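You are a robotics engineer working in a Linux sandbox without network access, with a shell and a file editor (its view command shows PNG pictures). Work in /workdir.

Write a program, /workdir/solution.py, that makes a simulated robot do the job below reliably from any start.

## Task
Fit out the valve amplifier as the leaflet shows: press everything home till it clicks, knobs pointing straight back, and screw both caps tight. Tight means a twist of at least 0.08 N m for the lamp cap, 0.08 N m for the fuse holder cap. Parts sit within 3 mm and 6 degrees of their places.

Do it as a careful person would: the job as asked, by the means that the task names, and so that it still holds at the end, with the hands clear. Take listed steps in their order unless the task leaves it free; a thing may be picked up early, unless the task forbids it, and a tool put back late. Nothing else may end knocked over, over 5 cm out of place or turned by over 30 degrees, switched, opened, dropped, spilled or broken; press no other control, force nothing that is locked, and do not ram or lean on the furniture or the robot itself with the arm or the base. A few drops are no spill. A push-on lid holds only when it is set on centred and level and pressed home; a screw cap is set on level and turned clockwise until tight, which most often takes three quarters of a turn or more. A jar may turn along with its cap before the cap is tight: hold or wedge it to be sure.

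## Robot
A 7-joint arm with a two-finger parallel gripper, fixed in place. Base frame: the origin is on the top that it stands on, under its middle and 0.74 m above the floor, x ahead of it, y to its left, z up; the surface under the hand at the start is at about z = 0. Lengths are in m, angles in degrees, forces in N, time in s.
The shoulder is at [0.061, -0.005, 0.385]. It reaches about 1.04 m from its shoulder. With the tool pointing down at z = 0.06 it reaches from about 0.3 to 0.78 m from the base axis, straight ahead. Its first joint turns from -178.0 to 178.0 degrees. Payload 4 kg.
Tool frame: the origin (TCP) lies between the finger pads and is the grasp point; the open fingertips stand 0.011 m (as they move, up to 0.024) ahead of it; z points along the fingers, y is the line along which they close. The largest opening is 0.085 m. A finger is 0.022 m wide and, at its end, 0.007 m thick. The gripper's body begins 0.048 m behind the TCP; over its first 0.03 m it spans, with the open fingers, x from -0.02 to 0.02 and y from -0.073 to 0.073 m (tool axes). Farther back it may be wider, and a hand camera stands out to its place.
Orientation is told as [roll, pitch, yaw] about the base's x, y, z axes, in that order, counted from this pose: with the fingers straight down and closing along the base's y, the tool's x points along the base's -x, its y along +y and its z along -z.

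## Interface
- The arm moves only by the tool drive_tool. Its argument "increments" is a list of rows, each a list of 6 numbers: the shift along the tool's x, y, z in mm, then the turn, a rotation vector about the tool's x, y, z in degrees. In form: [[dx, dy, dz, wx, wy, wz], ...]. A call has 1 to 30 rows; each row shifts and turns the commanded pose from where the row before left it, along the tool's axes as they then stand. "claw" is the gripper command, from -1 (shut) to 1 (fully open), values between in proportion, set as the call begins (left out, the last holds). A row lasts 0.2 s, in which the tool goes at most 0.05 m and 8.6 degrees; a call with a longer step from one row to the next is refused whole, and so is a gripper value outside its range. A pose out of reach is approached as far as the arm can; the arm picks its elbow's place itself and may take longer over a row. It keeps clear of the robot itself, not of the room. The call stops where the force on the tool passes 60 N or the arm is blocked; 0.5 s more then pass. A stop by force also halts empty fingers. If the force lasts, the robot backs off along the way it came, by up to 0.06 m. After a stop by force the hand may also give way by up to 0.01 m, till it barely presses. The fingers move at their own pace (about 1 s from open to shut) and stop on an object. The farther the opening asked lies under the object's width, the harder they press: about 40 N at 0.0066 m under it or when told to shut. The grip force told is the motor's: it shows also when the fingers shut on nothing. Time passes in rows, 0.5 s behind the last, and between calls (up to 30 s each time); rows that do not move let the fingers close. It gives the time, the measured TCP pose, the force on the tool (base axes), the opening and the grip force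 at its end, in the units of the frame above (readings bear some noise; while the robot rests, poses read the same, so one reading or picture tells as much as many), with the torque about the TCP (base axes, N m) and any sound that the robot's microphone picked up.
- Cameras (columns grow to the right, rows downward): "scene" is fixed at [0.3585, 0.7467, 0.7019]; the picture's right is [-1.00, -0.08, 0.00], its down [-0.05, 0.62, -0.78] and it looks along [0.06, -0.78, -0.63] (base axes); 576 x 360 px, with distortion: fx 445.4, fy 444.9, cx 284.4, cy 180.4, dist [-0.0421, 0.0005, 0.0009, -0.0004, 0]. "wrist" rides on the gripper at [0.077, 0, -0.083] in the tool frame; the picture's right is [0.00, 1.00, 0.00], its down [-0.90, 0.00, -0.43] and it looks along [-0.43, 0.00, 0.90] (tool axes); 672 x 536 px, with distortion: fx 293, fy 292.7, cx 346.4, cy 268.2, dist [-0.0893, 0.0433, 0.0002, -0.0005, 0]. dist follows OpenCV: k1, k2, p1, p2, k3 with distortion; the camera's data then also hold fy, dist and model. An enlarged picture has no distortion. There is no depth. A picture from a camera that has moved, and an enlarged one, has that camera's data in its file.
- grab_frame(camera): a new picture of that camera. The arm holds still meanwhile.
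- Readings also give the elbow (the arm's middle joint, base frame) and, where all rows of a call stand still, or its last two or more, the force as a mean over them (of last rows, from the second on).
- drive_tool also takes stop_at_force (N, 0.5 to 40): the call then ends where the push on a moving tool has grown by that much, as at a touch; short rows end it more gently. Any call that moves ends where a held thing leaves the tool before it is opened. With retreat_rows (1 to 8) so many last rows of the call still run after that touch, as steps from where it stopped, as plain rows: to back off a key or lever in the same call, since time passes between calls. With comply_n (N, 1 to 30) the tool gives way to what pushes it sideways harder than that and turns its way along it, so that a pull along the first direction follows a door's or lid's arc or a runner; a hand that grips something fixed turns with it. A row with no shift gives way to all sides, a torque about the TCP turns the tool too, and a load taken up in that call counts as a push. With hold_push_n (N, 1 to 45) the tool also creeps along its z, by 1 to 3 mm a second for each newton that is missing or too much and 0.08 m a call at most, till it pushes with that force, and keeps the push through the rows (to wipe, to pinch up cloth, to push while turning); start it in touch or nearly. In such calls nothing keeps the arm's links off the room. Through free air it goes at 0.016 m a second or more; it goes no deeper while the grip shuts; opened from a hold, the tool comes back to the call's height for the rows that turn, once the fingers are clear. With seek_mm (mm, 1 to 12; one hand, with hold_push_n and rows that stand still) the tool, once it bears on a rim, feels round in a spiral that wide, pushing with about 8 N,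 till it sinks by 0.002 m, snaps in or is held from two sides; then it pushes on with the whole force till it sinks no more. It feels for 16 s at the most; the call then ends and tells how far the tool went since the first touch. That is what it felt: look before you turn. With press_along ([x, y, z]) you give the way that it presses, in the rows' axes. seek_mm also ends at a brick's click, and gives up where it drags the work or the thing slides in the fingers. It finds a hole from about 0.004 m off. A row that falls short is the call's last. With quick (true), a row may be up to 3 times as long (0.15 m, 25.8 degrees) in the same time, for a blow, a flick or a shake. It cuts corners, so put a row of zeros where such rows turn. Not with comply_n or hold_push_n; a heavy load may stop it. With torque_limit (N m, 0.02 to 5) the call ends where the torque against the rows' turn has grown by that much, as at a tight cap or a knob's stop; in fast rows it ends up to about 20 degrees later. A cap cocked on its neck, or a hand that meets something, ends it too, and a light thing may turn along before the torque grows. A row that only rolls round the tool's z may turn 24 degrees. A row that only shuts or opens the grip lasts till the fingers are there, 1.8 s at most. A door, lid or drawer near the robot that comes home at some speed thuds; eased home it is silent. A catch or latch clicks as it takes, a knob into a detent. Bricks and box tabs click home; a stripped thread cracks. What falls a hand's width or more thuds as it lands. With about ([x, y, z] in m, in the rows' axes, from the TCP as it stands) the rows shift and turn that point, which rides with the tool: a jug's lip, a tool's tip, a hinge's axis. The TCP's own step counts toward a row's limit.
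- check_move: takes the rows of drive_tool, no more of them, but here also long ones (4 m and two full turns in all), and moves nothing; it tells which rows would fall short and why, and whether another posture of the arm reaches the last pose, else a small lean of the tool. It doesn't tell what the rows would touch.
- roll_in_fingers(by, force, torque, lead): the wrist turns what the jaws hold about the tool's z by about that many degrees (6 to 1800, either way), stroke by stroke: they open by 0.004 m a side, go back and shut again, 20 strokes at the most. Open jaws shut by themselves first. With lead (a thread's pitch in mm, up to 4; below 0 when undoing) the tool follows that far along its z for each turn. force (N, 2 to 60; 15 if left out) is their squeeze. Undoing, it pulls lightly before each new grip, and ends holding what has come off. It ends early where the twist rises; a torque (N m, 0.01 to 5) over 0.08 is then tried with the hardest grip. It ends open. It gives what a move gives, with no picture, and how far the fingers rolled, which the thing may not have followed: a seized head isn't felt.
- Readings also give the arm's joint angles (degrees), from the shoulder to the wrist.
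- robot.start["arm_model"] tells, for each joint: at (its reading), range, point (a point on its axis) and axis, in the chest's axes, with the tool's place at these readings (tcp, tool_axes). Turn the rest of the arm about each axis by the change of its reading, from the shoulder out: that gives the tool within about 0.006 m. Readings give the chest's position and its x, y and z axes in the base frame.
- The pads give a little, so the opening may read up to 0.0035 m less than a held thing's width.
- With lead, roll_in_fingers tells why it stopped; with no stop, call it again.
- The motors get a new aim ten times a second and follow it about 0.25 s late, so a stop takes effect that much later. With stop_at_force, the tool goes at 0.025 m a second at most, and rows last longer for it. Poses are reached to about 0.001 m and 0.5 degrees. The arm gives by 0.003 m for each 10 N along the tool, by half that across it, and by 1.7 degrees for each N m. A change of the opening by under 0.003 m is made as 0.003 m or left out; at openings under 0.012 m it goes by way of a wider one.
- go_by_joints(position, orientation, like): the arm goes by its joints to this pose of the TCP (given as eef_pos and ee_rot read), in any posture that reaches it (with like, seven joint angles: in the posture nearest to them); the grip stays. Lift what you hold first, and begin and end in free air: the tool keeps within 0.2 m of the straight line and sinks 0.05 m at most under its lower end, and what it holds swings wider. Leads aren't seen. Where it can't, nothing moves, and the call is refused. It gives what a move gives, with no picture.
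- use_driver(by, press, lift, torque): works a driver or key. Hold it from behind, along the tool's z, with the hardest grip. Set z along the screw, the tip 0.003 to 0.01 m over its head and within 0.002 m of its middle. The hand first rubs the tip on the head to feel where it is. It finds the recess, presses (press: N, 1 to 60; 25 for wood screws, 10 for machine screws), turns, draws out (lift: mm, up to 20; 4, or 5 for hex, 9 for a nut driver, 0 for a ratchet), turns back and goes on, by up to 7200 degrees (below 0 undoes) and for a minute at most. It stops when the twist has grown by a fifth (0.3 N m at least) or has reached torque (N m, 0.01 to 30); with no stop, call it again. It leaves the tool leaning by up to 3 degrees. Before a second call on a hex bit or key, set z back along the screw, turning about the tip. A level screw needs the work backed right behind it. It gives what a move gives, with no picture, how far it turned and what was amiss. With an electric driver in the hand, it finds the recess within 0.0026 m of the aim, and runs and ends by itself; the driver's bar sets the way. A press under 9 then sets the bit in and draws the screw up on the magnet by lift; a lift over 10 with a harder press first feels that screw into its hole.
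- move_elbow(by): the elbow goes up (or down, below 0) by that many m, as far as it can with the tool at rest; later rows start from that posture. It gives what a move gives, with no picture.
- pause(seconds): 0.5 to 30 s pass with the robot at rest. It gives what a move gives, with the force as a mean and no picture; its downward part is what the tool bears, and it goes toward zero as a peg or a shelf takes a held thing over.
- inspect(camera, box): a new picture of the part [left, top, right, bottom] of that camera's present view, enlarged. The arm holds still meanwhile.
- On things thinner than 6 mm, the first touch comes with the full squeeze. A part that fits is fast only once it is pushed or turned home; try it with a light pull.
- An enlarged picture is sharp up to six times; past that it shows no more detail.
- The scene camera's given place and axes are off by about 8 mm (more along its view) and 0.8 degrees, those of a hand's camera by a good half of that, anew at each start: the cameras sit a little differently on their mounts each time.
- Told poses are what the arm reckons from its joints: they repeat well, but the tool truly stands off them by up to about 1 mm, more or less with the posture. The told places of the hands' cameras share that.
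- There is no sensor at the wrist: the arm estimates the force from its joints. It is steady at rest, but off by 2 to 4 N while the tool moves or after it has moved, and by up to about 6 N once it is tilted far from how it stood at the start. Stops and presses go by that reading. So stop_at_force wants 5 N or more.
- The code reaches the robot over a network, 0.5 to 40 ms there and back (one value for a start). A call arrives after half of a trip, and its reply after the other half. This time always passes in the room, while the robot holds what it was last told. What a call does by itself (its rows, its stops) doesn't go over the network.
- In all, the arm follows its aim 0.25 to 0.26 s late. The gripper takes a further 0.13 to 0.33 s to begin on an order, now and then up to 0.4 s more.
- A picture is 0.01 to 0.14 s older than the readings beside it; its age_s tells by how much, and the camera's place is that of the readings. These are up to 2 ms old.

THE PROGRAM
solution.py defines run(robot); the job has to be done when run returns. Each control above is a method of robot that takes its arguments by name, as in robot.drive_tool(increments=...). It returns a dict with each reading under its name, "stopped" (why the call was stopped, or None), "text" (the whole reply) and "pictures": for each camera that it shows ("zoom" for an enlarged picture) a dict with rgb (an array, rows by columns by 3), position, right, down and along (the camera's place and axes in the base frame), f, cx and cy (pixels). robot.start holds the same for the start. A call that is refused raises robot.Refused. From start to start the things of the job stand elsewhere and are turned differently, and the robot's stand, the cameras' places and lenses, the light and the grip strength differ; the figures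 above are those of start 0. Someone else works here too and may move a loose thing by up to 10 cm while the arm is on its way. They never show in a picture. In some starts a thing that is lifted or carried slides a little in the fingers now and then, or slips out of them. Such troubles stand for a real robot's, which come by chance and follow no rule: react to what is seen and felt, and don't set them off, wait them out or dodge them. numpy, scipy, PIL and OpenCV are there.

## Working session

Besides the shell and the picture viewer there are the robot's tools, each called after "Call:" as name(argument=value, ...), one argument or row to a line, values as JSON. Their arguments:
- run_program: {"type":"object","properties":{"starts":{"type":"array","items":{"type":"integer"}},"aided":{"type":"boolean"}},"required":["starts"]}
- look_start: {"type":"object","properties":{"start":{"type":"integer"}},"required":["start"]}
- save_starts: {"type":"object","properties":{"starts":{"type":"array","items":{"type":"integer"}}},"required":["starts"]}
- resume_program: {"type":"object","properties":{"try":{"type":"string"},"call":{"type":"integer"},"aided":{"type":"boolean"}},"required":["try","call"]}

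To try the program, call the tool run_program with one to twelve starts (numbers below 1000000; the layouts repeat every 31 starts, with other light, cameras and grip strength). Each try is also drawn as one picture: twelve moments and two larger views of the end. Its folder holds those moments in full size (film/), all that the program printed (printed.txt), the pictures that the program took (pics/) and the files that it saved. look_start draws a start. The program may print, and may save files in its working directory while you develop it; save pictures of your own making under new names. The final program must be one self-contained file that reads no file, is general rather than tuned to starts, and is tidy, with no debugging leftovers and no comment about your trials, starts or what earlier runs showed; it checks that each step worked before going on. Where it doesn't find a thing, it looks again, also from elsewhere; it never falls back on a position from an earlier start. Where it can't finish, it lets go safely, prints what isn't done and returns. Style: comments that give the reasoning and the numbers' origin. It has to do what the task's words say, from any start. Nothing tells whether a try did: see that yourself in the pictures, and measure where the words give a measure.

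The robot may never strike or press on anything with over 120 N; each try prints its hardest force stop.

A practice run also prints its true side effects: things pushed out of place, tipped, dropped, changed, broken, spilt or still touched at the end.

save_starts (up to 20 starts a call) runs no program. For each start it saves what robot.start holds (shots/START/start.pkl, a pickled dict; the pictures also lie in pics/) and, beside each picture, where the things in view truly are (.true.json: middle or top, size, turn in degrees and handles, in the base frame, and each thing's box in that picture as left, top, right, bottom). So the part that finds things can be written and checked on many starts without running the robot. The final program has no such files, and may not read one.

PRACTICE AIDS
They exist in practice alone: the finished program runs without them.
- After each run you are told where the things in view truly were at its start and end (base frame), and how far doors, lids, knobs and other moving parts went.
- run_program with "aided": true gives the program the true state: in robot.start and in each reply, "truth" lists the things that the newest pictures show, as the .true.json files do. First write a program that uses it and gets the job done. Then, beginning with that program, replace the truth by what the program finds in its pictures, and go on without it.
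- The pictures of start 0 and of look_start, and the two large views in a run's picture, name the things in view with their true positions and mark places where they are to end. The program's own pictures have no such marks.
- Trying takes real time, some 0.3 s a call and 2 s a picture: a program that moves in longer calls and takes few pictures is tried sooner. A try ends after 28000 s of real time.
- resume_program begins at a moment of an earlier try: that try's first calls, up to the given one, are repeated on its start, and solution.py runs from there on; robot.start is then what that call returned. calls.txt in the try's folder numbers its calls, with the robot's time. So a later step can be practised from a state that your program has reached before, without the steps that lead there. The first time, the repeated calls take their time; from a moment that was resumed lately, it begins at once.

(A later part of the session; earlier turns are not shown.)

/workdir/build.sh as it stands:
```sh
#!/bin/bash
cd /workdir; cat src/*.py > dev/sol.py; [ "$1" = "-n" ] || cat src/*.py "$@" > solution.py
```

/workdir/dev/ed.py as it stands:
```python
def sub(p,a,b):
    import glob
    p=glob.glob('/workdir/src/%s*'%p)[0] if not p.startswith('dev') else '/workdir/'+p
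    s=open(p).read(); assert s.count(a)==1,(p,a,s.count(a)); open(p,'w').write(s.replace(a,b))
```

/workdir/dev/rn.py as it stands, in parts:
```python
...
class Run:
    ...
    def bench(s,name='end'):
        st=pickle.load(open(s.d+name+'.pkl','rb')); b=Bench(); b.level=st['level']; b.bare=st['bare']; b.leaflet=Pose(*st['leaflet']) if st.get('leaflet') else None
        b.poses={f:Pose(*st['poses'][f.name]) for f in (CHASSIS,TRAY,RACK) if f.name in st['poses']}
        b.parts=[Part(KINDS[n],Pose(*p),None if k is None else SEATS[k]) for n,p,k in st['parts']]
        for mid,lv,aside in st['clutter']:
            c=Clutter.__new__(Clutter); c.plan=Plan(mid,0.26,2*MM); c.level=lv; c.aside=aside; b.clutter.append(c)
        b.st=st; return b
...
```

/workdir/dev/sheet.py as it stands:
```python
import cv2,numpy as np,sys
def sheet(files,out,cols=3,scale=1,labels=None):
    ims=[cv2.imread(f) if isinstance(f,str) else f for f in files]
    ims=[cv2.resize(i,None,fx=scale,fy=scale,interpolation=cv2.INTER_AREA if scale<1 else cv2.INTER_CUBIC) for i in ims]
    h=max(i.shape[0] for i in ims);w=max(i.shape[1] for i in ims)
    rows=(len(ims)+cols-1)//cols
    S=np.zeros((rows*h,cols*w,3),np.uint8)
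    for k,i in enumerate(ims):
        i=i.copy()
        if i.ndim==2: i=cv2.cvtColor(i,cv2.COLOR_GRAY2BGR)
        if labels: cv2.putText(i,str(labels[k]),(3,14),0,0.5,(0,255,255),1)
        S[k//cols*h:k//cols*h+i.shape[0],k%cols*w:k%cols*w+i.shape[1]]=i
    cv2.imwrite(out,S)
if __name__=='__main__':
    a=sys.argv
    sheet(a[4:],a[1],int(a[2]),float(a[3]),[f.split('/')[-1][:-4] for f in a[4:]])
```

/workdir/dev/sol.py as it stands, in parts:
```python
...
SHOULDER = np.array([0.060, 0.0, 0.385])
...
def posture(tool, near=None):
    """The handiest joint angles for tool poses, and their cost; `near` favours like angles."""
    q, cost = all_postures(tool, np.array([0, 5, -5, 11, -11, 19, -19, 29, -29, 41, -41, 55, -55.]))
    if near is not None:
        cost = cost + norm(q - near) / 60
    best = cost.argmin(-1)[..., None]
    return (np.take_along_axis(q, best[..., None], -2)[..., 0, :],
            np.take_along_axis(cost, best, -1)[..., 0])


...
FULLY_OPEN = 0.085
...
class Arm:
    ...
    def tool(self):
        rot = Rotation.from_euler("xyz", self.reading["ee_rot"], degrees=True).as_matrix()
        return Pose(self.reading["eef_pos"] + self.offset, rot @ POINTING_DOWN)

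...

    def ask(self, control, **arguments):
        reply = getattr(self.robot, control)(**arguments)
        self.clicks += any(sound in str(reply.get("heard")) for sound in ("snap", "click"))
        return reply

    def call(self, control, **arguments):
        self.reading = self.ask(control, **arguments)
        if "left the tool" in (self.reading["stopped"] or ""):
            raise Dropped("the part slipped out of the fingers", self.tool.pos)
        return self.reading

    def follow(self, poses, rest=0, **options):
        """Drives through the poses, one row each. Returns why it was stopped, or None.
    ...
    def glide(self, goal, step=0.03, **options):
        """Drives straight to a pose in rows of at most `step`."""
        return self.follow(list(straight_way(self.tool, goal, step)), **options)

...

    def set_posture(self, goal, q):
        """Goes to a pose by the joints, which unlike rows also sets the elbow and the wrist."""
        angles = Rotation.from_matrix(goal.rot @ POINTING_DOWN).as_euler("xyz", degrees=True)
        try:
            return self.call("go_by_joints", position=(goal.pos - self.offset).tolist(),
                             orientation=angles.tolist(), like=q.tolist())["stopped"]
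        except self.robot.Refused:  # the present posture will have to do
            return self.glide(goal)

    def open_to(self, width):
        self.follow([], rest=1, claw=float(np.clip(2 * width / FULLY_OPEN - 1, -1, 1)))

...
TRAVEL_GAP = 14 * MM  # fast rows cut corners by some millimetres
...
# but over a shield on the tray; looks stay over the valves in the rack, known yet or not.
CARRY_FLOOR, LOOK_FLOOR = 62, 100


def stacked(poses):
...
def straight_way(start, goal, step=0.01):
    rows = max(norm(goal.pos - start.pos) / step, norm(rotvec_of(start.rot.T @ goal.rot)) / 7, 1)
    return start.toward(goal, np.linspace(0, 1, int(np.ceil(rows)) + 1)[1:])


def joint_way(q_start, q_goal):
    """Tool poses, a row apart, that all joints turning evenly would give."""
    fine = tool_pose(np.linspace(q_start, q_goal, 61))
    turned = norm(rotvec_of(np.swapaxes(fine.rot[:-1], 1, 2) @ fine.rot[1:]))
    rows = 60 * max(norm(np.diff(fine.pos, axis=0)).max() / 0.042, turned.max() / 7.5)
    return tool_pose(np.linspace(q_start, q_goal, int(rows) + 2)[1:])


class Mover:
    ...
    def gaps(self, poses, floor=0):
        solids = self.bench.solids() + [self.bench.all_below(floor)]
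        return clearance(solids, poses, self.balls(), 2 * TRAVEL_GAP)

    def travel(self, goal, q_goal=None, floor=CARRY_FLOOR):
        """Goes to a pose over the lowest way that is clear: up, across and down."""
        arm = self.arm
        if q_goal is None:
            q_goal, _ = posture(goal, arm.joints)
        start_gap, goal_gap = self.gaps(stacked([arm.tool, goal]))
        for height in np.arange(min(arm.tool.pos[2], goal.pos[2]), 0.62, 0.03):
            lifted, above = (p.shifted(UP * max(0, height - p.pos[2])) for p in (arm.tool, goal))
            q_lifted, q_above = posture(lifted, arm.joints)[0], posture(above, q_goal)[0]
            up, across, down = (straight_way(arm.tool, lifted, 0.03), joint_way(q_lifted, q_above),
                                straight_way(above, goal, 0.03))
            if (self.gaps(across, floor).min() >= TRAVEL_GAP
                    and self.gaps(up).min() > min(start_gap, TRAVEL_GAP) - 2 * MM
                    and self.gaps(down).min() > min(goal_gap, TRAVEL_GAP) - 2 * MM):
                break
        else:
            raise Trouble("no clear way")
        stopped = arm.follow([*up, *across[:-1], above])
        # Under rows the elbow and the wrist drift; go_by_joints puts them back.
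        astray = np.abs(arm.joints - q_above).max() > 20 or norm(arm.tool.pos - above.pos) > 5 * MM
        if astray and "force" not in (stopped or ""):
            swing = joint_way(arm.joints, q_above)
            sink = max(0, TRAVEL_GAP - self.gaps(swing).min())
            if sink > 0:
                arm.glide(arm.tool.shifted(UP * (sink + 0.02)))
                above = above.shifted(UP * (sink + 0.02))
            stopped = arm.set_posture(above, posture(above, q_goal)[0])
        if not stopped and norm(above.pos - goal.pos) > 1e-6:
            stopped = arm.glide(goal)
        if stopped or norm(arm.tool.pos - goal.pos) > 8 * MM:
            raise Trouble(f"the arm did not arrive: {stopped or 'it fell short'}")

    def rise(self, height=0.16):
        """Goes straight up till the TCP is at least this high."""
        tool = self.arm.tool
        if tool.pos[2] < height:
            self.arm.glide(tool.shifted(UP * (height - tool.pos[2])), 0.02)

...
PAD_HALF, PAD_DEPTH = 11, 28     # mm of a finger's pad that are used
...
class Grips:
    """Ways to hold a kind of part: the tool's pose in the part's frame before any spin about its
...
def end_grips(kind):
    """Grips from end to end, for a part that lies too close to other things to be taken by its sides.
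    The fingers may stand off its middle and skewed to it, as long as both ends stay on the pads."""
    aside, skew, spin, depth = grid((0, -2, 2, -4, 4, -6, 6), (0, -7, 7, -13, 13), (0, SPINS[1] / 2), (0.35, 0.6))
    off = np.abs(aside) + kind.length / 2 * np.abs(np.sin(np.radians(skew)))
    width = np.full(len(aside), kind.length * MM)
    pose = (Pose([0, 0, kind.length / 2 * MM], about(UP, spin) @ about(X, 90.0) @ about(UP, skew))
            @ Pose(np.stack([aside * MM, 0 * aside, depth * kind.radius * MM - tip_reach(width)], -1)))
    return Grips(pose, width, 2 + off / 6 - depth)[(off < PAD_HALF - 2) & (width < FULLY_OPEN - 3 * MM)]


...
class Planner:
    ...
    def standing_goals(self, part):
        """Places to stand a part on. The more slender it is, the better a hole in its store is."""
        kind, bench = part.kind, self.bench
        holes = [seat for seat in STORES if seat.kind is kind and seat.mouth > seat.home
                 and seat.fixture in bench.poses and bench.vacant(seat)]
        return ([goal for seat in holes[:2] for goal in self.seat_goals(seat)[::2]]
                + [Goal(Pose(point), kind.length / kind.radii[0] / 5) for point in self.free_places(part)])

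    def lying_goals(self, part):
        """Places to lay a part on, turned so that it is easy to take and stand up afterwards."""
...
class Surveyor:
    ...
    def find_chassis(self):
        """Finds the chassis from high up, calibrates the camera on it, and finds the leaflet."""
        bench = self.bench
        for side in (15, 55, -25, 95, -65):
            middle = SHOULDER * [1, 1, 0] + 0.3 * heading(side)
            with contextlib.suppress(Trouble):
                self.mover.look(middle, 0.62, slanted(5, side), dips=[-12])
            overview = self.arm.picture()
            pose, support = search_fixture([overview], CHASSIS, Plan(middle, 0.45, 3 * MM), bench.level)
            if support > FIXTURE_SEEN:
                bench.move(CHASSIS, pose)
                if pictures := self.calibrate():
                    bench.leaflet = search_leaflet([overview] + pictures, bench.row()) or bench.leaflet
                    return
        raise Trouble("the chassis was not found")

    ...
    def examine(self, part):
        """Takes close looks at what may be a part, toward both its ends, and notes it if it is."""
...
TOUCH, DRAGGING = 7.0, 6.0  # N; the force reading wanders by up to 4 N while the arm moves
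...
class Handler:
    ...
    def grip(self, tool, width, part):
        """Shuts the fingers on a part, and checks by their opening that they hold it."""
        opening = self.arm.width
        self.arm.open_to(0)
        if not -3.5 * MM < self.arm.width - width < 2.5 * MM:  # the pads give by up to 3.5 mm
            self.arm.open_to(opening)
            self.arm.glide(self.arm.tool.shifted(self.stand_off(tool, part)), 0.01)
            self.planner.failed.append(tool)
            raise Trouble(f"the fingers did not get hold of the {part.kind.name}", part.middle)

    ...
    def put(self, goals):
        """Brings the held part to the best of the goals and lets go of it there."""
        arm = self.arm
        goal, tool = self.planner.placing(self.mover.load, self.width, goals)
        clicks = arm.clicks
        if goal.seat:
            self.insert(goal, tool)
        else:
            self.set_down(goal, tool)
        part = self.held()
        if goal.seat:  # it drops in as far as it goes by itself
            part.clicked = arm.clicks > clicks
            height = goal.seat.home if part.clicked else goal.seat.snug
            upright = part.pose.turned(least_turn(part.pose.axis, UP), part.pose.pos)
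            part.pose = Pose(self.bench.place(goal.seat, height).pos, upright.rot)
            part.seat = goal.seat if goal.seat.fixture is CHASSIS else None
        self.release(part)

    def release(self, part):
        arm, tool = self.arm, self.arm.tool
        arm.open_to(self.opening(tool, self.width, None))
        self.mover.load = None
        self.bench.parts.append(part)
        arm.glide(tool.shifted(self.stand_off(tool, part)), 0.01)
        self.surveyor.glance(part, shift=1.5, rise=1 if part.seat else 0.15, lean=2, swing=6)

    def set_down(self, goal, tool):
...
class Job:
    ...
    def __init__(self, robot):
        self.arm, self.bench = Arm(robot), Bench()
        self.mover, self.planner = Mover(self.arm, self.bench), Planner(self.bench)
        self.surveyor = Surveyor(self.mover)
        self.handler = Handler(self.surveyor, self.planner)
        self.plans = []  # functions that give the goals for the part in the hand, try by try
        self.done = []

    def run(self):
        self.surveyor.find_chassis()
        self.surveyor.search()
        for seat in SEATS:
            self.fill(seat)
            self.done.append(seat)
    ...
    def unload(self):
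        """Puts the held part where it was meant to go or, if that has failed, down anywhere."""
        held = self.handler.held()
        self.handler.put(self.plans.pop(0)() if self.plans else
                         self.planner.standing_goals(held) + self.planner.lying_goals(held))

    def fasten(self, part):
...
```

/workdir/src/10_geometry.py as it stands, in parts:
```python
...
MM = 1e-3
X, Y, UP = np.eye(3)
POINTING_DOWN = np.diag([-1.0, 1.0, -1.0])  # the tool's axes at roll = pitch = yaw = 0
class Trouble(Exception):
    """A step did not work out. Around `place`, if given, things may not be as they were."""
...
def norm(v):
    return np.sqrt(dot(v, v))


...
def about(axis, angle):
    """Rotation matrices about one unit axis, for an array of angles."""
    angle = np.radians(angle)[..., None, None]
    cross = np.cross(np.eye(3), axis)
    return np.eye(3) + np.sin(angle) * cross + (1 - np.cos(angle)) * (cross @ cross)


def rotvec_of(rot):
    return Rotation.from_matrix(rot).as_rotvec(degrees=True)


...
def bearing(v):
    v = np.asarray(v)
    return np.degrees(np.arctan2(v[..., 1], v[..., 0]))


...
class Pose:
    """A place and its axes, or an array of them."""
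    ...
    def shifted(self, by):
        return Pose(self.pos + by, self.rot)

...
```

```bash
cd /workdir/dev; python3 - <<'E'
from ed import sub
sub('20','''        cost = cost + norm(q - near) / 60''','''        cost = cost + norm((q - near) * [1, 1, 1, 1, 1, 1, 0.4]) / 60''')
sub('50','''    def set_posture(self, goal, q):
        """Goes to a pose by the joints, which unlike rows also sets the elbow and the wrist."""
        angles = Rotation.from_matrix(goal.rot @ POINTING_DOWN).as_euler("xyz", degrees=True)
        try:
            return self.call("go_by_joints", position=(goal.pos - self.offset).tolist(),
                             orientation=angles.tolist(), like=q.tolist())["stopped"]
        except self.robot.Refused:  # the present posture will have to do
            return self.glide(goal)
''','''    def set_posture(self, goal, q):
        """Goes to a pose by the joints, which unlike rows also sets the elbow and the wrist.
        Tells whether the arm found a way."""
        angles = Rotation.from_matrix(goal.rot @ POINTING_DOWN).as_euler("xyz", degrees=True)
        try:
            return not self.call("go_by_joints", position=(goal.pos - self.offset).tolist(),
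                                 orientation=angles.tolist(), like=q.tolist())["stopped"]
        except self.robot.Refused:
            return False
''')
sub('60','''    def travel(self, goal, q_goal=None, floor=CARRY_FLOOR):
        """Goes to a pose over the lowest way that is clear: up, across and down."""
        arm = self.arm
        if q_goal is None:
            q_goal, _ = posture(goal, arm.joints)
        start_gap''','''    def travel(self, goal, q_goal=None, floor=CARRY_FLOOR):
        """Goes to a pose. An arm that has wound itself into a joint's stop on the way is set
        afresh, high above everything, and tries again from there."""
        arm = self.arm
        if self.cross_over(goal, posture(goal, arm.joints)[0] if q_goal is None else q_goal, floor):
            return
        self.rise(HIGH_UP)
        high = Pose([*goal.pos[:2], HIGH_UP], goal.rot)
        for pose in (high, Pose(high.pos, about(UP, bearing(high.pos - SHOULDER)) @ POINTING_DOWN)):
            if arm.set_posture(pose, posture(pose)[0]):
                break
        if not self.cross_over(goal, posture(goal)[0], floor):
            raise Trouble("the arm did not arrive")

    def cross_over(self, goal, q_goal, floor):
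        """Takes the lowest way that is clear: up, across and down. Tells whether it arrived."""
        arm = self.arm
        start_gap''')
sub('60','''        stopped = arm.follow([*up, *across[:-1], above])
        # Under rows the elbow and the wrist drift; go_by_joints puts them back.
        astray = np.abs(arm.joints - q_above).max() > 20 or norm(arm.tool.pos - above.pos) > 5 * MM
        if astray and "force" not in (stopped or ""):
            swing = joint_way(arm.joints, q_above)
            sink = max(0, TRAVEL_GAP - self.gaps(swing).min())
            if sink > 0:
                arm.glide(arm.tool.shifted(UP * (sink + 0.02)))
                above = above.shifted(UP * (sink + 0.02))
            stopped = arm.set_posture(above, posture(above, q_goal)[0])
        if not stopped and norm(above.pos - goal.pos) > 1e-6:
            stopped = arm.glide(goal)
        if stopped or norm(arm.tool.pos - goal.pos) > 8 * MM:
            raise Trouble(f"the arm did not arrive: {stopped or 'it fell short'}")
''','''        self.drive([*up, *across[:-1], above])
        # Under rows the elbow and the wrist drift; go_by_joints puts them back.
        if np.abs(arm.joints - q_above).max() > 20 or not arm.is_at(above):
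            sink = TRAVEL_GAP - self.gaps(joint_way(arm.joints, q_above)).min()
            if sink > 0:
                self.rise(arm.tool.pos[2] + sink + 0.02)
                above = above.shifted(UP * (sink + 0.02))
            arm.set_posture(above, posture(above, q_goal)[0])
        if arm.is_at(above) and norm(above.pos - goal.pos) > 1e-6:
            self.drive(list(straight_way(arm.tool, goal, 0.03)))
        return arm.is_at(goal)

    def drive(self, poses):
        if "force" in (self.arm.follow(poses) or ""):
            raise Trouble("the hand met something on its way", self.arm.tool.pos)
''')
sub('60','''CARRY_FLOOR, LOOK_FLOOR = 62, 100
''','''CARRY_FLOOR, LOOK_FLOOR = 62, 100
HIGH_UP = 0.36  # of the TCP: the whole hand is then above the leaflet
''')
sub('50','''    def ask(self, control''','''    def is_at(self, pose):
        """Whether a free move has got there, but for what the next one makes up."""
        return norm(self.tool.pos - pose.pos) < 8 * MM and norm(rotvec_of(self.tool.rot.T @ pose.rot)) < 4

    def ask(self, control''')
sub('80','''        opening = self.arm.width
        self.arm.open_to(0)
''','''        opening = self.arm.width
        self.arm.open_to(width - 9 * MM)  # the full squeeze, but they cannot snap shut on losing it
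''')
sub('65','''    return Grips(pose, width, 2 + off / 6 - depth)[(off < PAD_HALF - 2) & (width < FULLY_OPEN - 3 * MM)]''',
'''    cost = 30 / kind.radius - 1 + off / 6 - depth  # a slim part's round end slips off its pad
    return Grips(pose, width, cost)[(off < PAD_HALF - 2) & (width < FULLY_OPEN - 3 * MM)]''')
E
grep -n "class Trouble" -A14 ../src/10_geometry.py
```

```text
16:class Trouble(Exception):
17-    """A step did not work out. Around `place`, if given, things may not be as they were."""
18-
19-    def __init__(self, what, place=None):
20-        super().__init__(what)
21-        self.place = place
22-
23-
24-class Dropped(Trouble):
25-    """The part in the hand has slipped out."""
26-
27-
28-# --------------------------------------------------------------------------------------
29-# Geometry. Lengths are in m and angles in degrees, save in tables marked as mm.
30-# --------------------------------------------------------------------------------------
```

```bash
cd /workdir/dev; python3 - <<'E'
from ed import sub
sub('90','''        """Puts the held part where it was meant to go or, if that has failed, down anywhere."""
        held = self.handler.held()
        self.handler.put(self.plans.pop(0)() if self.plans else
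                         self.planner.standing_goals(held) + self.planner.lying_goals(held))
''','''        """Puts the held part where it was meant to go. If that has failed, the part may have been
        misjudged, so it is put down anywhere and examined afresh."""
        if self.plans:
            self.handler.put(self.plans.pop(0)())
        else:
            held = self.handler.held()
            part = self.handler.put(self.planner.standing_goals(held) + self.planner.lying_goals(held))
            self.bench.parts.remove(part)
            self.surveyor.examine(part)
''')
sub('90','''        with contextlib.suppress(Trouble):
            if self.mover.load:
                self.plans = []
                self.unload()
        with contextlib.suppress(Trouble):
            self.mover.rise(0.25)
''','''        self.plans = []
        for step in (self.unload, self.handler.put_down_here):
            if self.mover.load:
                with contextlib.suppress(Trouble):
                    step()
        with contextlib.suppress(Trouble):
            self.mover.rise(0.25)
''')
sub('80','''        self.release(part)

''','''        self.release(part)
        return part

    def put_down_here(self):
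        """As a last resort, lowers the held part onto whatever is below it."""
        arm = self.arm
        arm.glide(arm.tool.shifted(UP * (self.bench.level - arm.tool.pos[2])), 0.005, stop_at_force=TOUCH)
        self.release(self.held())

''')
sub('80','''        """Brings the held part to the best of the goals and lets go of it there."""''','''        """Brings the held part to the best of the goals, lets go of it there, and gives it."""''')
E
cd ..; ./build.sh dev/dev.py; python3 -c "import solution"; free -m
```

```text
               total        used        free      shared  buff/cache   available
Mem:            3984         364        3540          13         307        3620
Swap:              0           0           0
```

Call:
run_program(
  starts=[9,13,17,25,10,22],
  aided=true,
)

```text
start 9: the program ran to its end; ended at 4249 s after 2963 calls; force stops 0; side effects: none; picture: runs/021_start9/film.png
truly, at the start (base frame, m): amplifier chassis middle [0.284, 0.147, 0.057], turned -93.0 degrees; preamp valve middle [0.193, 0.516, 0.011], turned -87.0 degrees; valve shield middle [0.348, -0.1, 0.039], turned -90.0 degrees; preamp valve middle [0.244, 0.474, 0.041], turned -92.0 degrees; valve shield middle [0.348, -0.165, 0.039], turned -90.0 degrees; preamp valve middle [0.242, 0.414, 0.041], turned -92.0 degrees; valve shield middle [0.372, -0.233, 0.022], turned 163.0 degrees; power valve middle [0.308, 0.532, 0.05], turned -92.0 degrees; power valve middle [0.306, 0.472, 0.05], turned -92.0 degrees; rectifier valve middle [0.358, 0.405, 0.015], turned -16.0 degrees; amplifier knob middle [0.298, -0.097, 0.017], turned -70.0 degrees; amplifier knob middle [0.298, -0.159, 0.017], turned -125.0 degrees; amplifier knob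 middle [0.298, -0.221, 0.017], turned -40.0 degrees; amplifier knob middle [0.255, -0.109, 0.017], turned -100.0 degrees; amplifier knob middle [0.255, -0.171, 0.017], turned -60.0 degrees; amplifier knob middle [0.255, -0.233, 0.017], turned -145.0 degrees
truly, at the end (base frame, m): amplifier chassis middle [0.284, 0.147, 0.057], turned -93.0 degrees; preamp valve middle [0.193, 0.516, 0.011], turned -87.0 degrees; preamp valve middle [0.244, 0.474, 0.041], turned -92.0 degrees; preamp valve middle [0.242, 0.414, 0.041], turned -92.0 degrees; power valve middle [0.308, 0.532, 0.05], turned -92.0 degrees; power valve middle [0.306, 0.472, 0.05], turned -92.0 degrees; rectifier valve middle [0.358, 0.405, 0.015], turned -16.0 degrees; amplifier knob middle [0.212, 0.086, 0.064], turned -92.0 degrees; amplifier knob middle [0.214, 0.13, 0.064], turned -91.0 degrees; amplifier knob middle [0.222, 0.262, 0.064], turned -94.0 degrees; amplifier knob middle [0.217, 0.174, 0.064], turned -94.0 degrees; amplifier knob middle [0.22, 0.218, 0.064], turned -92.0 degrees; amplifier knob middle [0.225, 0.306, 0.064], turned -93.0 degrees; lamp cap middle [0.21, -0.095, 0.023], turned -90.0 degrees; fuse holder cap middle [0.21, -0.143, 0.019], turned -90.0 degrees; patch lead middle [0.297, 0.637, 0.007]
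done 7 t4249 cpu391 calls 2963 14 troubles 216:the knob cannot be put there as it is he | 216:the knob cannot be put there as it is he | 296:the knob is not where it should be

start 13: the program ran to its end; ended at 1251 s after 803 calls; force stops 0; side effects: none; picture: runs/021_start13/film.png
truly, at the start (base frame, m): amplifier chassis middle [0.28, 0.16, 0.057], turned -90.0 degrees; preamp valve middle [0.228, 0.536, 0.041], turned -88.0 degrees; valve shield middle [0.37, -0.095, 0.022], turned -142.0 degrees; preamp valve middle [0.231, 0.476, 0.041], turned -88.0 degrees; valve shield middle [0.348, -0.165, 0.039], turned -90.0 degrees; preamp valve middle [0.245, 0.369, 0.011], turned 0.0 degrees; valve shield middle [0.361, -0.21, 0.022], turned -24.0 degrees; power valve middle [0.29, 0.539, 0.05], turned -88.0 degrees; power valve middle [0.293, 0.479, 0.05], turned -88.0 degrees; rectifier valve middle [0.296, 0.419, 0.055], turned -88.0 degrees; amplifier knob middle [0.298, -0.097, 0.017], turned -70.0 degrees; amplifier knob middle [0.298, -0.159, 0.017], turned -125.0 degrees; amplifier knob middle [0.298, -0.221, 0.017], turned -40.0 degrees; amplifier knob middle [0.255, -0.109, 0.017], turned -100.0 degrees; amplifier knob middle [0.255, -0.171, 0.017], turned -60.0 degrees; amplifier knob middle [0.255, -0.233, 0.017], turned -145.0 degrees
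truly, at the end (base frame, m): amplifier chassis middle [0.28, 0.16, 0.057], turned -90.0 degrees; valve shield middle [0.278, 0.2, 0.083], turned -44.0 degrees; valve shield middle [0.278, 0.31, 0.083], turned 30.0 degrees; valve shield middle [0.278, 0.255, 0.083], turned 19.0 degrees; power valve middle [0.278, 0.135, 0.094], turned -120.0 degrees; power valve middle [0.278, 0.072, 0.094], turned -90.0 degrees; rectifier valve middle [0.278, 0.01, 0.099], turned -165.0 degrees; amplifier knob middle [0.212, 0.095, 0.064], turned -90.0 degrees; amplifier knob middle [0.212, 0.271, 0.064], turned -90.0 degrees; amplifier knob middle [0.212, 0.315, 0.064], turned -90.0 degrees; amplifier knob middle [0.212, 0.139, 0.064], turned -90.0 degrees; amplifier knob middle [0.212, 0.227, 0.064], turned -90.0 degrees; amplifier knob middle [0.212, 0.183, 0.064], turned -90.0 degrees; lamp cap middle [0.212, 0.045, 0.073], turned 75.0 degrees; fuse holder cap middle [0.212, -0.002, 0.079], turned -45.0 degrees; amplifier leaflet middle [0.53, 0.056, 0.133], turned -87.0 degrees
done 19 t1252 cpu64 calls 803 0 troubles

start 17: the program ran to its end; ended at 3724 s after 2200 calls; force stops 0; side effects: none; picture: runs/021_start17/film.png
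truly, at the start (base frame, m): amplifier chassis middle [0.343, -0.056, 0.057], turned -134.0 degrees; preamp valve middle [0.58, 0.234, 0.041], turned -137.0 degrees; valve shield middle [0.25, -0.33, 0.014], turned -50.0 degrees; preamp valve middle [0.479, 0.204, 0.011], turned 108.0 degrees; valve shield middle [0.185, -0.352, 0.021], turned -101.0 degrees; preamp valve middle [0.531, 0.256, 0.011], turned 69.0 degrees; valve shield middle [0.107, -0.396, 0.022], turned 58.0 degrees; power valve middle [0.622, 0.189, 0.05], turned -137.0 degrees; power valve middle [0.578, 0.148, 0.05], turned -137.0 degrees; rectifier valve middle [0.535, 0.107, 0.055], turned -137.0 degrees; amplifier knob middle [0.177, -0.244, 0.017], turned -115.0 degrees; amplifier knob middle [0.134, -0.288, 0.017], turned -170.0 degrees; amplifier knob middle [0.09, -0.332, 0.017], turned -85.0 degrees; amplifier knob middle [0.139, -0.222, 0.017], turned -145.0 degrees; amplifier knob middle [0.095, -0.266, 0.017], turned -105.0 degrees; amplifier knob middle [0.051, -0.31, 0.017], turned 170.0 degrees
truly, at the end (base frame, m): amplifier chassis middle [0.343, -0.056, 0.057], turned -134.0 degrees; preamp valve middle [0.58, 0.234, 0.041], turned -137.0 degrees; valve shield middle [0.25, -0.33, 0.014], turned -50.0 degrees; preamp valve middle [0.479, 0.204, 0.011], turned 108.0 degrees; valve shield middle [0.185, -0.352, 0.021], turned -101.0 degrees; preamp valve middle [0.531, 0.256, 0.011], turned 69.0 degrees; valve shield middle [0.107, -0.396, 0.022], turned 58.0 degrees; power valve middle [0.622, 0.189, 0.05], turned -137.0 degrees; power valve middle [0.578, 0.148, 0.05], turned -137.0 degrees; rectifier valve middle [0.535, 0.107, 0.055], turned -137.0 degrees; amplifier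 knob middle [0.249, -0.056, 0.064], turned -134.0 degrees; amplifier knob middle [0.371, 0.071, 0.064], turned -134.0 degrees; amplifier knob middle [0.341, 0.039, 0.064], turned -133.0 degrees; amplifier knob middle [0.31, 0.007, 0.064], turned -134.0 degrees; amplifier knob middle [0.28, -0.024, 0.064], turned -134.0 degrees; amplifier knob middle [0.402, 0.102, 0.064], turned -132.0 degrees
done 8 t3724 cpu73 calls 2200 11 troubles 581:the cap does not get tight | 742:the cap does not get tight | 908:the cap does not get tight

start 25: the program ran to its end; ended at 1459 s after 914 calls; force stops 0; side effects: none; picture: runs/021_start25/film.png
truly, at the start (base frame, m): amplifier chassis middle [0.425, 0.027, 0.057], turned -138.0 degrees; preamp valve middle [0.659, 0.313, 0.041], turned -133.0 degrees; valve shield middle [0.299, -0.166, 0.021], turned 135.0 degrees; preamp valve middle [0.619, 0.268, 0.041], turned -133.0 degrees; valve shield middle [0.221, -0.278, 0.022], turned 47.0 degrees; preamp valve middle [0.587, 0.321, 0.011], turned 55.0 degrees; valve shield middle [0.179, -0.327, 0.022], turned -155.0 degrees; power valve middle [0.705, 0.271, 0.05], turned -133.0 degrees; power valve middle [0.665, 0.227, 0.05], turned -133.0 degrees; rectifier valve middle [0.624, 0.182, 0.055], turned -133.0 degrees; amplifier knob middle [0.248, -0.173, 0.017], turned -115.0 degrees; amplifier knob middle [0.204, -0.217, 0.017], turned -170.0 degrees; amplifier knob middle [0.161, -0.261, 0.017], turned -85.0 degrees; amplifier knob middle [0.209, -0.151, 0.017], turned -145.0 degrees; amplifier knob middle [0.166, -0.195, 0.017], turned -105.0 degrees; amplifier knob middle [0.122, -0.239, 0.017], turned 170.0 degrees
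truly, at the end (base frame, m): amplifier chassis middle [0.425, 0.027, 0.057], turned -138.0 degrees; valve shield middle [0.494, 0.092, 0.083], turned -86.0 degrees; valve shield middle [0.453, 0.055, 0.083], turned 57.0 degrees; valve shield middle [0.535, 0.129, 0.083], turned -46.0 degrees; power valve middle [0.405, 0.011, 0.094], turned 162.0 degrees; power valve middle [0.359, -0.03, 0.094], turned -48.0 degrees; rectifier valve middle [0.313, -0.073, 0.099], turned -153.0 degrees; amplifier knob middle [0.331, 0.033, 0.064], turned -138.0 degrees; amplifier knob middle [0.494, 0.181, 0.064], turned -137.0 degrees; amplifier knob middle [0.429, 0.122, 0.064], turned -137.0 degrees; amplifier knob middle [0.364, 0.063, 0.064], turned -138.0 degrees; amplifier knob middle [0.462, 0.152, 0.064], turned -138.0 degrees; amplifier knob middle [0.396, 0.092, 0.064], turned -137.0 degrees; lamp cap middle [0.294, -0.001, 0.073], turned -93.0 degrees; fuse holder cap middle [0.26, -0.032, 0.079], turned -93.0 degrees; knob board middle [0.187, -0.209, 0.01], turned -135.0 degrees
done 19 t1458 cpu82 calls 914 2 troubles 318:the part slipped out of the fingers | 640:the preamp valve has shifted

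start 10: the program ran to its end; ended at 1104 s after 742 calls; force stops 0; side effects: none; picture: runs/021_start10/film.png
truly, at the start (base frame, m): amplifier chassis middle [0.346, -0.035, 0.057], turned -137.0 degrees; mains fuse middle [0.045, -0.25, 0.024], turned -135.0 degrees; preamp valve middle [0.577, 0.25, 0.041], turned -137.0 degrees; valve shield middle [0.211, -0.281, 0.039], turned -135.0 degrees; preamp valve middle [0.533, 0.21, 0.041], turned -137.0 degrees; valve shield middle [0.165, -0.327, 0.039], turned -135.0 degrees; preamp valve middle [0.489, 0.169, 0.041], turned -137.0 degrees; valve shield middle [0.138, -0.378, 0.022], turned 60.0 degrees; power valve middle [0.619, 0.205, 0.05], turned -137.0 degrees; power valve middle [0.575, 0.164, 0.05], turned -137.0 degrees; rectifier valve middle [0.531, 0.123, 0.055], turned -137.0 degrees; amplifier knob middle [0.177, -0.244, 0.017], turned -115.0 degrees; amplifier knob middle [0.134, -0.288, 0.017], turned -170.0 degrees; amplifier knob middle [0.09, -0.332, 0.017], turned -85.0 degrees; amplifier knob middle [0.139, -0.222, 0.017], turned -145.0 degrees; amplifier knob middle [0.095, -0.266, 0.017], turned -105.0 degrees
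truly, at the end (base frame, m): amplifier chassis middle [0.346, -0.035, 0.057], turned -137.0 degrees; valve shield middle [0.414, 0.031, 0.083], turned 163.0 degrees; valve shield middle [0.455, 0.068, 0.083], turned -2.0 degrees; valve shield middle [0.374, -0.007, 0.083], turned 146.0 degrees; power valve middle [0.281, -0.093, 0.094], turned -152.0 degrees; power valve middle [0.327, -0.051, 0.094], turned -167.0 degrees; rectifier valve middle [0.235, -0.136, 0.099], turned 148.0 degrees; amplifier knob middle [0.252, -0.03, 0.064], turned -141.0 degrees; amplifier knob middle [0.413, 0.12, 0.064], turned -137.0 degrees; amplifier knob middle [0.285, 0.0, 0.064], turned -137.0 degrees; amplifier knob middle [0.317, 0.03, 0.064], turned -137.0 degrees; amplifier knob middle [0.381, 0.09, 0.064], turned -138.0 degrees; amplifier knob middle [0.349, 0.06, 0.064], turned -137.0 degrees; lamp cap middle [0.216, -0.064, 0.073], turned -77.0 degrees; fuse holder cap middle [0.182, -0.096, 0.079], turned -92.0 degrees; knob board middle [0.117, -0.279, 0.01], turned -135.0 degrees
done 19 t1104 cpu51 calls 742 1 troubles 635:the shield has shifted

start 22: the program ran to its end; ended at 1588 s after 912 calls; force stops 0; side effects: none; picture: runs/021_start22/film.png
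truly, at the start (base frame, m): amplifier chassis middle [0.283, 0.174, 0.057], turned -91.0 degrees; preamp valve middle [0.191, 0.543, 0.011], turned 105.0 degrees; valve shield middle [0.361, -0.109, 0.022], turned 171.0 degrees; preamp valve middle [0.238, 0.472, 0.041], turned -90.0 degrees; valve shield middle [0.348, -0.165, 0.039], turned -90.0 degrees; preamp valve middle [0.238, 0.412, 0.041], turned -90.0 degrees; valve shield middle [0.517, -0.195, 0.014], turned -172.0 degrees; power valve middle [0.3, 0.532, 0.05], turned -90.0 degrees; power valve middle [0.3, 0.472, 0.05], turned -90.0 degrees; rectifier valve middle [0.3, 0.412, 0.055], turned -90.0 degrees; amplifier knob middle [0.298, -0.097, 0.017], turned -70.0 degrees; amplifier knob middle [0.298, -0.159, 0.017], turned -125.0 degrees; amplifier knob middle [0.298, -0.221, 0.017], turned -40.0 degrees; amplifier knob middle [0.255, -0.109, 0.017], turned -100.0 degrees; amplifier knob middle [0.255, -0.171, 0.017], turned -60.0 degrees; amplifier knob middle [0.255, -0.233, 0.017], turned -145.0 degrees
truly, at the end (base frame, m): amplifier chassis middle [0.283, 0.174, 0.057], turned -91.0 degrees; valve shield middle [0.282, 0.269, 0.083], turned 154.0 degrees; valve shield middle [0.282, 0.324, 0.083], turned 74.0 degrees; valve shield middle [0.51, -0.271, 0.014], turned -120.0 degrees; power valve middle [0.3, 0.532, 0.05], turned -90.0 degrees; power valve middle [0.3, 0.472, 0.05], turned -90.0 degrees; rectifier valve middle [0.3, 0.412, 0.055], turned -90.0 degrees; amplifier knob middle [0.216, 0.33, 0.064], turned -91.0 degrees; lamp cap middle [0.213, 0.06, 0.073], turned -46.0 degrees; fuse holder cap middle [0.213, 0.013, 0.079], turned -45.0 degrees; masking tape roll middle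 [0.63, -0.23, 0.01], turned -90.0 degrees; copper wire spool middle [0.645, -0.44, 0.025], turned -70.0 degrees; blue tour t-shirt middle [0.291, -0.387, 0.046], its own corners (two of the hem, then the upper outer ends) [[0.334, -0.288, 0.002], [0.315, -0.32, 0.002], [0.251, -0.29, 0.031], [0.265, -0.291, 0.004]], the middle of its top edge [0.27, -0.445, 0.079], 12% lying open; knob board middle [0.28, -0.165, 0.01], turned -90.0 degrees; amplifier leaflet middle [0.544, 0.117, 0.133], turned -87.0 degrees
done 15 t1588 cpu76 calls 912 14 troubles 642:no clear way | 642:no clear way | 716:the shield is not where it should be
```

```bash
cd /workdir; grep -v -E "refit|held|grip w|trued|inserted" runs/021_start9/ev.txt | cut -c1-150 | sed -n '1,200p' | awk 'NR<=12 || /TROUBLE|==|PLAN|examine|GAVE|HEARD/' | head -75
```

```text
22 t34 calib (1.6 -1.6 9.7) [-0.02  0.13  0.16] chassis (284.4 147.0 0.0) -93.5 s0.80
39 t51 located rack (277.2 472.9 0.0) -91.8
39 t51 study (303.7 466.4) missing {'knob': 6, 'fuse': 1, 'bulb': 1, 'fuse cap': 1, 'lamp cap': 1, 'preamp valve': 1, 'shield': 3, 'rectifier': 1}
57 t75 located tray (281.0 -165.1 -0.0) -90.1
57 t75 study (265.2 -172.4) missing {'bulb': 1, 'preamp valve': 1, 'shield': 1, 'rectifier': 1}
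67 t107 examine rectifier (358 404 14) LY-98/92 78/80 ok T(0.6 -0.5 -0.0)/92
80 t140 examine shield (373 -233 21) LY-104/89 77/78 ok T(1.1 -0.1 -0.4)/89
93 t169 examine preamp valve (193 515 9) LY-87/89 78/82 ok T(0.8 -0.4 -1.0)/90
110 t202 examine bulb (529 376 13) up0 11/59 NO 
123 t228 examine bulb (174 -179 4) LY-137/90 60/70 ok 
123 t228 == seat 0 knob
123 t228 PLAN knob (256 -232 16) up0 c1.2 a15 h10 tilt15 -> seat cpu0
158 t280 == seat 1 knob
158 t280 PLAN knob (299 -221 16) up0 c1.3 a8 h10 tilt8 -> seat cpu0
182 t315 == seat 2 knob
182 t315 PLAN knob (256 -171 16) up0 c1.4 a15 h10 tilt15 -> seat cpu0
207 t358 == seat 3 knob
207 t358 PLAN knob (298 -159 16) up0 c1.4 a15 h10 tilt15 -> seat cpu0
235 t395 examine knob (449 -149 8) up2 82/69 ok T(1.5 0.1 -0.6)/0
235 t395 PLAN knob (256 -109 16) up0 c1.3 a15 h10 tilt15 -> seat cpu0
270 t435 == seat 4 knob
270 t435 PLAN knob (449 -149 8) up2 c1.3 a15 h10 tilt17 -> seat cpu0
292 t466 == seat 5 knob
292 t466 PLAN knob (299 -97 17) up0 c4.3 a22 h14 tilt22 -> seat cpu0
296 t472 TROUBLE the knob is not where it should be
323 t505 examine knob (299 -96 16) up0 74/57 ok T(1.1 0.3 -0.2)/0
323 t505 PLAN knob (299 -96 16) up0 c4.0 a8 h10 tilt8 -> stand cpu1
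341 t532 PLAN knob (450 -209 8) up2 c1.6 a22 h10 tilt23 -> seat cpu0
365 t565 == seat 6 fuse
365 t565 PLAN fuse (208 -195 23) up3 c2.0 a22 h22 tilt20 -> seat cpu5
383 t591 == seat 7 bulb
383 t591 PLAN bulb (171 -181 5) LY-136/92 c5.3 a30 h13 tilt62 -> seat cpu1
388 t602 TROUBLE the bulb has shifted
390 t605 PLAN bulb (175 -178 5) LY-140/92 c5.2 a30 h13 tilt62 -> seat cpu1
410 t640 TROUBLE the bulb is not where it should be
440 t689 examine bulb (326 100 121) up0 24/29 NO 
449 t703 examine bulb (335 104 121) up0 17/18 NO 
513 t789 examine bulb (375 159 121) up0 26/16 NO 
541 t847 examine bulb (-89 -131 13) up0 3/3 NO 
625 t967 examine bulb (504 -511 13) up0 17/30 NO 
654 t1013 examine bulb (217 603 12) up0 27/25 NO 
700 t1074 examine bulb (361 -19 127) up0 26/20 NO 
730 t1113 examine bulb (462 -31 13) up0 12/21 NO 
774 t1179 examine bulb (161 589 13) up0 14/13 NO 
811 t1235 examine bulb (618 -427 13) up0 24/5 NO 
879 t1333 examine bulb (572 614 13) up0 15/59 NO 
879 t1333 TROUBLE no bulb is to be seen
924 t1392 examine bulb (366 -21 127) up0 24/15 NO 
956 t1437 examine bulb (464 -32 13) up0 15/20 NO 
1002 t1507 examine bulb (160 589 13) LY176/180 14/0 NO 
1065 t1597 examine bulb (570 380 13) up1 17/42 NO 
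1102 t1644 TROUBLE no bulb is to be seen
1144 t1695 examine bulb (334 -24 127) up0 19/27 NO 
1173 t1734 examine bulb (465 -32 13) up0 13/20 NO 
1185 t1756 examine bulb (472 -33 13) up0 13/28 NO 
1256 t1860 examine bulb (618 -427 13) up0 24/3 NO 
1297 t1922 examine bulb (571 373 13) up0 18/56 NO 
1334 t1970 TROUBLE no bulb is to be seen
1376 t2019 examine bulb (332 -20 127) up0 17/26 NO 
1401 t2049 examine bulb (340 57 127) up1 15/18 NO 
1412 t2064 examine bulb (472 -33 13) up0 13/35 NO 
1508 t2204 examine bulb (570 381 13) up1 17/40 NO 
1545 t2252 TROUBLE no bulb is to be seen
1587 t2301 examine bulb (279 -16 65) up0 21/27 NO 
1596 t2314 examine bulb (330 -18 127) up0 20/24 NO 
1621 t2344 examine bulb (340 57 127) up1 18/18 NO 
1653 t2397 examine bulb (-101 -23 13) up1 19/59 NO 
1709 t2484 examine bulb (619 -427 13) up0 26/4 NO 
1748 t2542 examine bulb (566 374 13) up0 20/56 NO 
1785 t2592 TROUBLE no bulb is to be seen
1827 t2641 examine bulb (334 -26 127) up0 21/28 NO 
1852 t2672 examine bulb (343 54 127) up0 20/19 NO 
1862 t2687 examine bulb (472 -33 13) up0 11/36 NO 
1935 t2797 examine bulb (618 -427 13) up0 26/4 NO 
1974 t2856 examine bulb (565 374 13) up0 20/57 NO 
```

```bash
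cd /workdir; awk '$1>=207 && $1<=412' runs/021_start9/ev.txt | cut -c1-150 | grep -v -E "refit|trued" | sed -n '1,14p;22,34p;48,70p'; python3 dev/rn.py 5 0.48 21:9 211 235 296 323 388 394 404 405 410 414
```

```text
207 t358  glance knob 92/64 d (0.2 -0.1 -0.4) a1.2 z54.5 ptr 1.2 T(1.0 0.2 -0.5)/0 
207 t358 == seat 3 knob
207 t358 PLAN knob (298 -159 16) up0 c1.4 a15 h10 tilt15 -> seat cpu0
211 t365  glance knob 39/21 d (1.4 0.2 -0.0) a0.0 z7.8 ptr 81.2 T(2.4 0.2 -0.2)/0 
215 t370  grip w20.8/21.0 f47 off (-0.8 0.1 -0.1)
216 t372 TROUBLE the knob cannot be put there as it is held
216 t372 TROUBLE the knob cannot be put there as it is held
219 t375  held 96/36 d (-0.8 0.5 -0.7) a1.6 spin-112.5  T(1.3 0.6 -0.6)/0
224 t381  glance knob 92/66 d (-0.4 0.1 -0.0) a1.6 z-0.0 ptr -49.9 T(2.0 0.2 -0.0)/0 
235 t395 examine knob (449 -149 8) up2 82/69 ok T(1.5 0.1 -0.6)/0
235 t395 PLAN knob (256 -109 16) up0 c1.3 a15 h10 tilt15 -> seat cpu0
239 t400  glance knob 85/69 d (0.5 0.8 -0.0) a0.1 z7.9 ptr -6.7 T(1.8 0.5 -0.1)/0 
243 t406  grip w20.5/21.0 f47 off (-0.4 0.1 0.6)
247 t410  held 93/58 d (-1.1 -0.2 -0.6) a1.7 spin0.7  T(1.6 0.3 -1.0)/1
278 t450  grip w20.5/21.0 f47 off (0.8 0.3 -0.3)
282 t457  held 92/70 d (-0.5 0.0 -0.3) a0.2 spin-1.3  T(1.0 0.4 -0.1)/2
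289 t463  inserted foot (0.3 -0.1 54.5) clicks 1
292 t466  glance knob 88/72 d (0.2 0.3 -0.6) a1.2 z54.5 ptr 1.4 T(1.6 0.5 -0.5)/0 
292 t466 == seat 5 knob
292 t466 PLAN knob (299 -97 17) up0 c4.3 a22 h14 tilt22 -> seat cpu0
296 t472  glance knob 35/6 d (0.9 -0.7 -0.0) a0.0 z8.2 ptr 23.4 T(1.2 -0.3 0.2)/0 FAIL
296 t472 TROUBLE the knob is not where it should be
314 t491 study (299.2 -97.3) missing {'knob': 1}
323 t505 examine knob (299 -96 16) up0 74/57 ok T(1.1 0.3 -0.2)/0
323 t505 PLAN knob (299 -96 16) up0 c4.0 a8 h10 tilt8 -> stand cpu1
328 t516  glance knob 90/66 d (0.4 -0.5 -0.0) a0.1 z7.7 ptr 23.6 T(1.5 -0.1 -0.3)/0 
332 t521  grip w20.5/20.0 f38 off (0.6 -0.3 0.2)
376 t584  held 71/32 d (-2.9 0.6 -0.3) a4.2  TAKEN T(0.7 0.2 -0.4)/2
380 t588  inserted foot (-0.6 0.0 60.7) clicks 0
383 t591  glance fuse 90/69 d (-0.3 -0.6 -0.6) a0.9 z51.3  T(1.0 0.3 -0.7)/0 
383 t591 == seat 7 bulb
383 t591 PLAN bulb (171 -181 5) LY-136/92 c5.3 a30 h13 tilt62 -> seat cpu1
388 t602  glance bulb 78/85 d (4.1 1.6 0.0) a4.5 z5.6   
388 t602 TROUBLE the bulb has shifted
390 t605 PLAN bulb (175 -178 5) LY-140/92 c5.2 a30 h13 tilt62 -> seat cpu1
394 t610  glance bulb 76/85 d (0.5 -0.3 -0.0) a0.7 z5.6   
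398 t615  grip w9.9/11.0 f29 off (0.1 0.6 -0.3)
402 t624  held 78/61 d (1.1 2.1 0.3) a3.2   
407 t637 STOP stopped in row 2: it sank and bears again, or is held from two sides; the commanded pose is now the measured o
407 t637  inserted foot (-4.1 -6.0 59.8) clicks 0
410 t640  glance bulb 44/6 d (1.4 0.1 -0.3) a0.7 z53.3   FAIL
410 t640 TROUBLE the bulb is not where it should be
```

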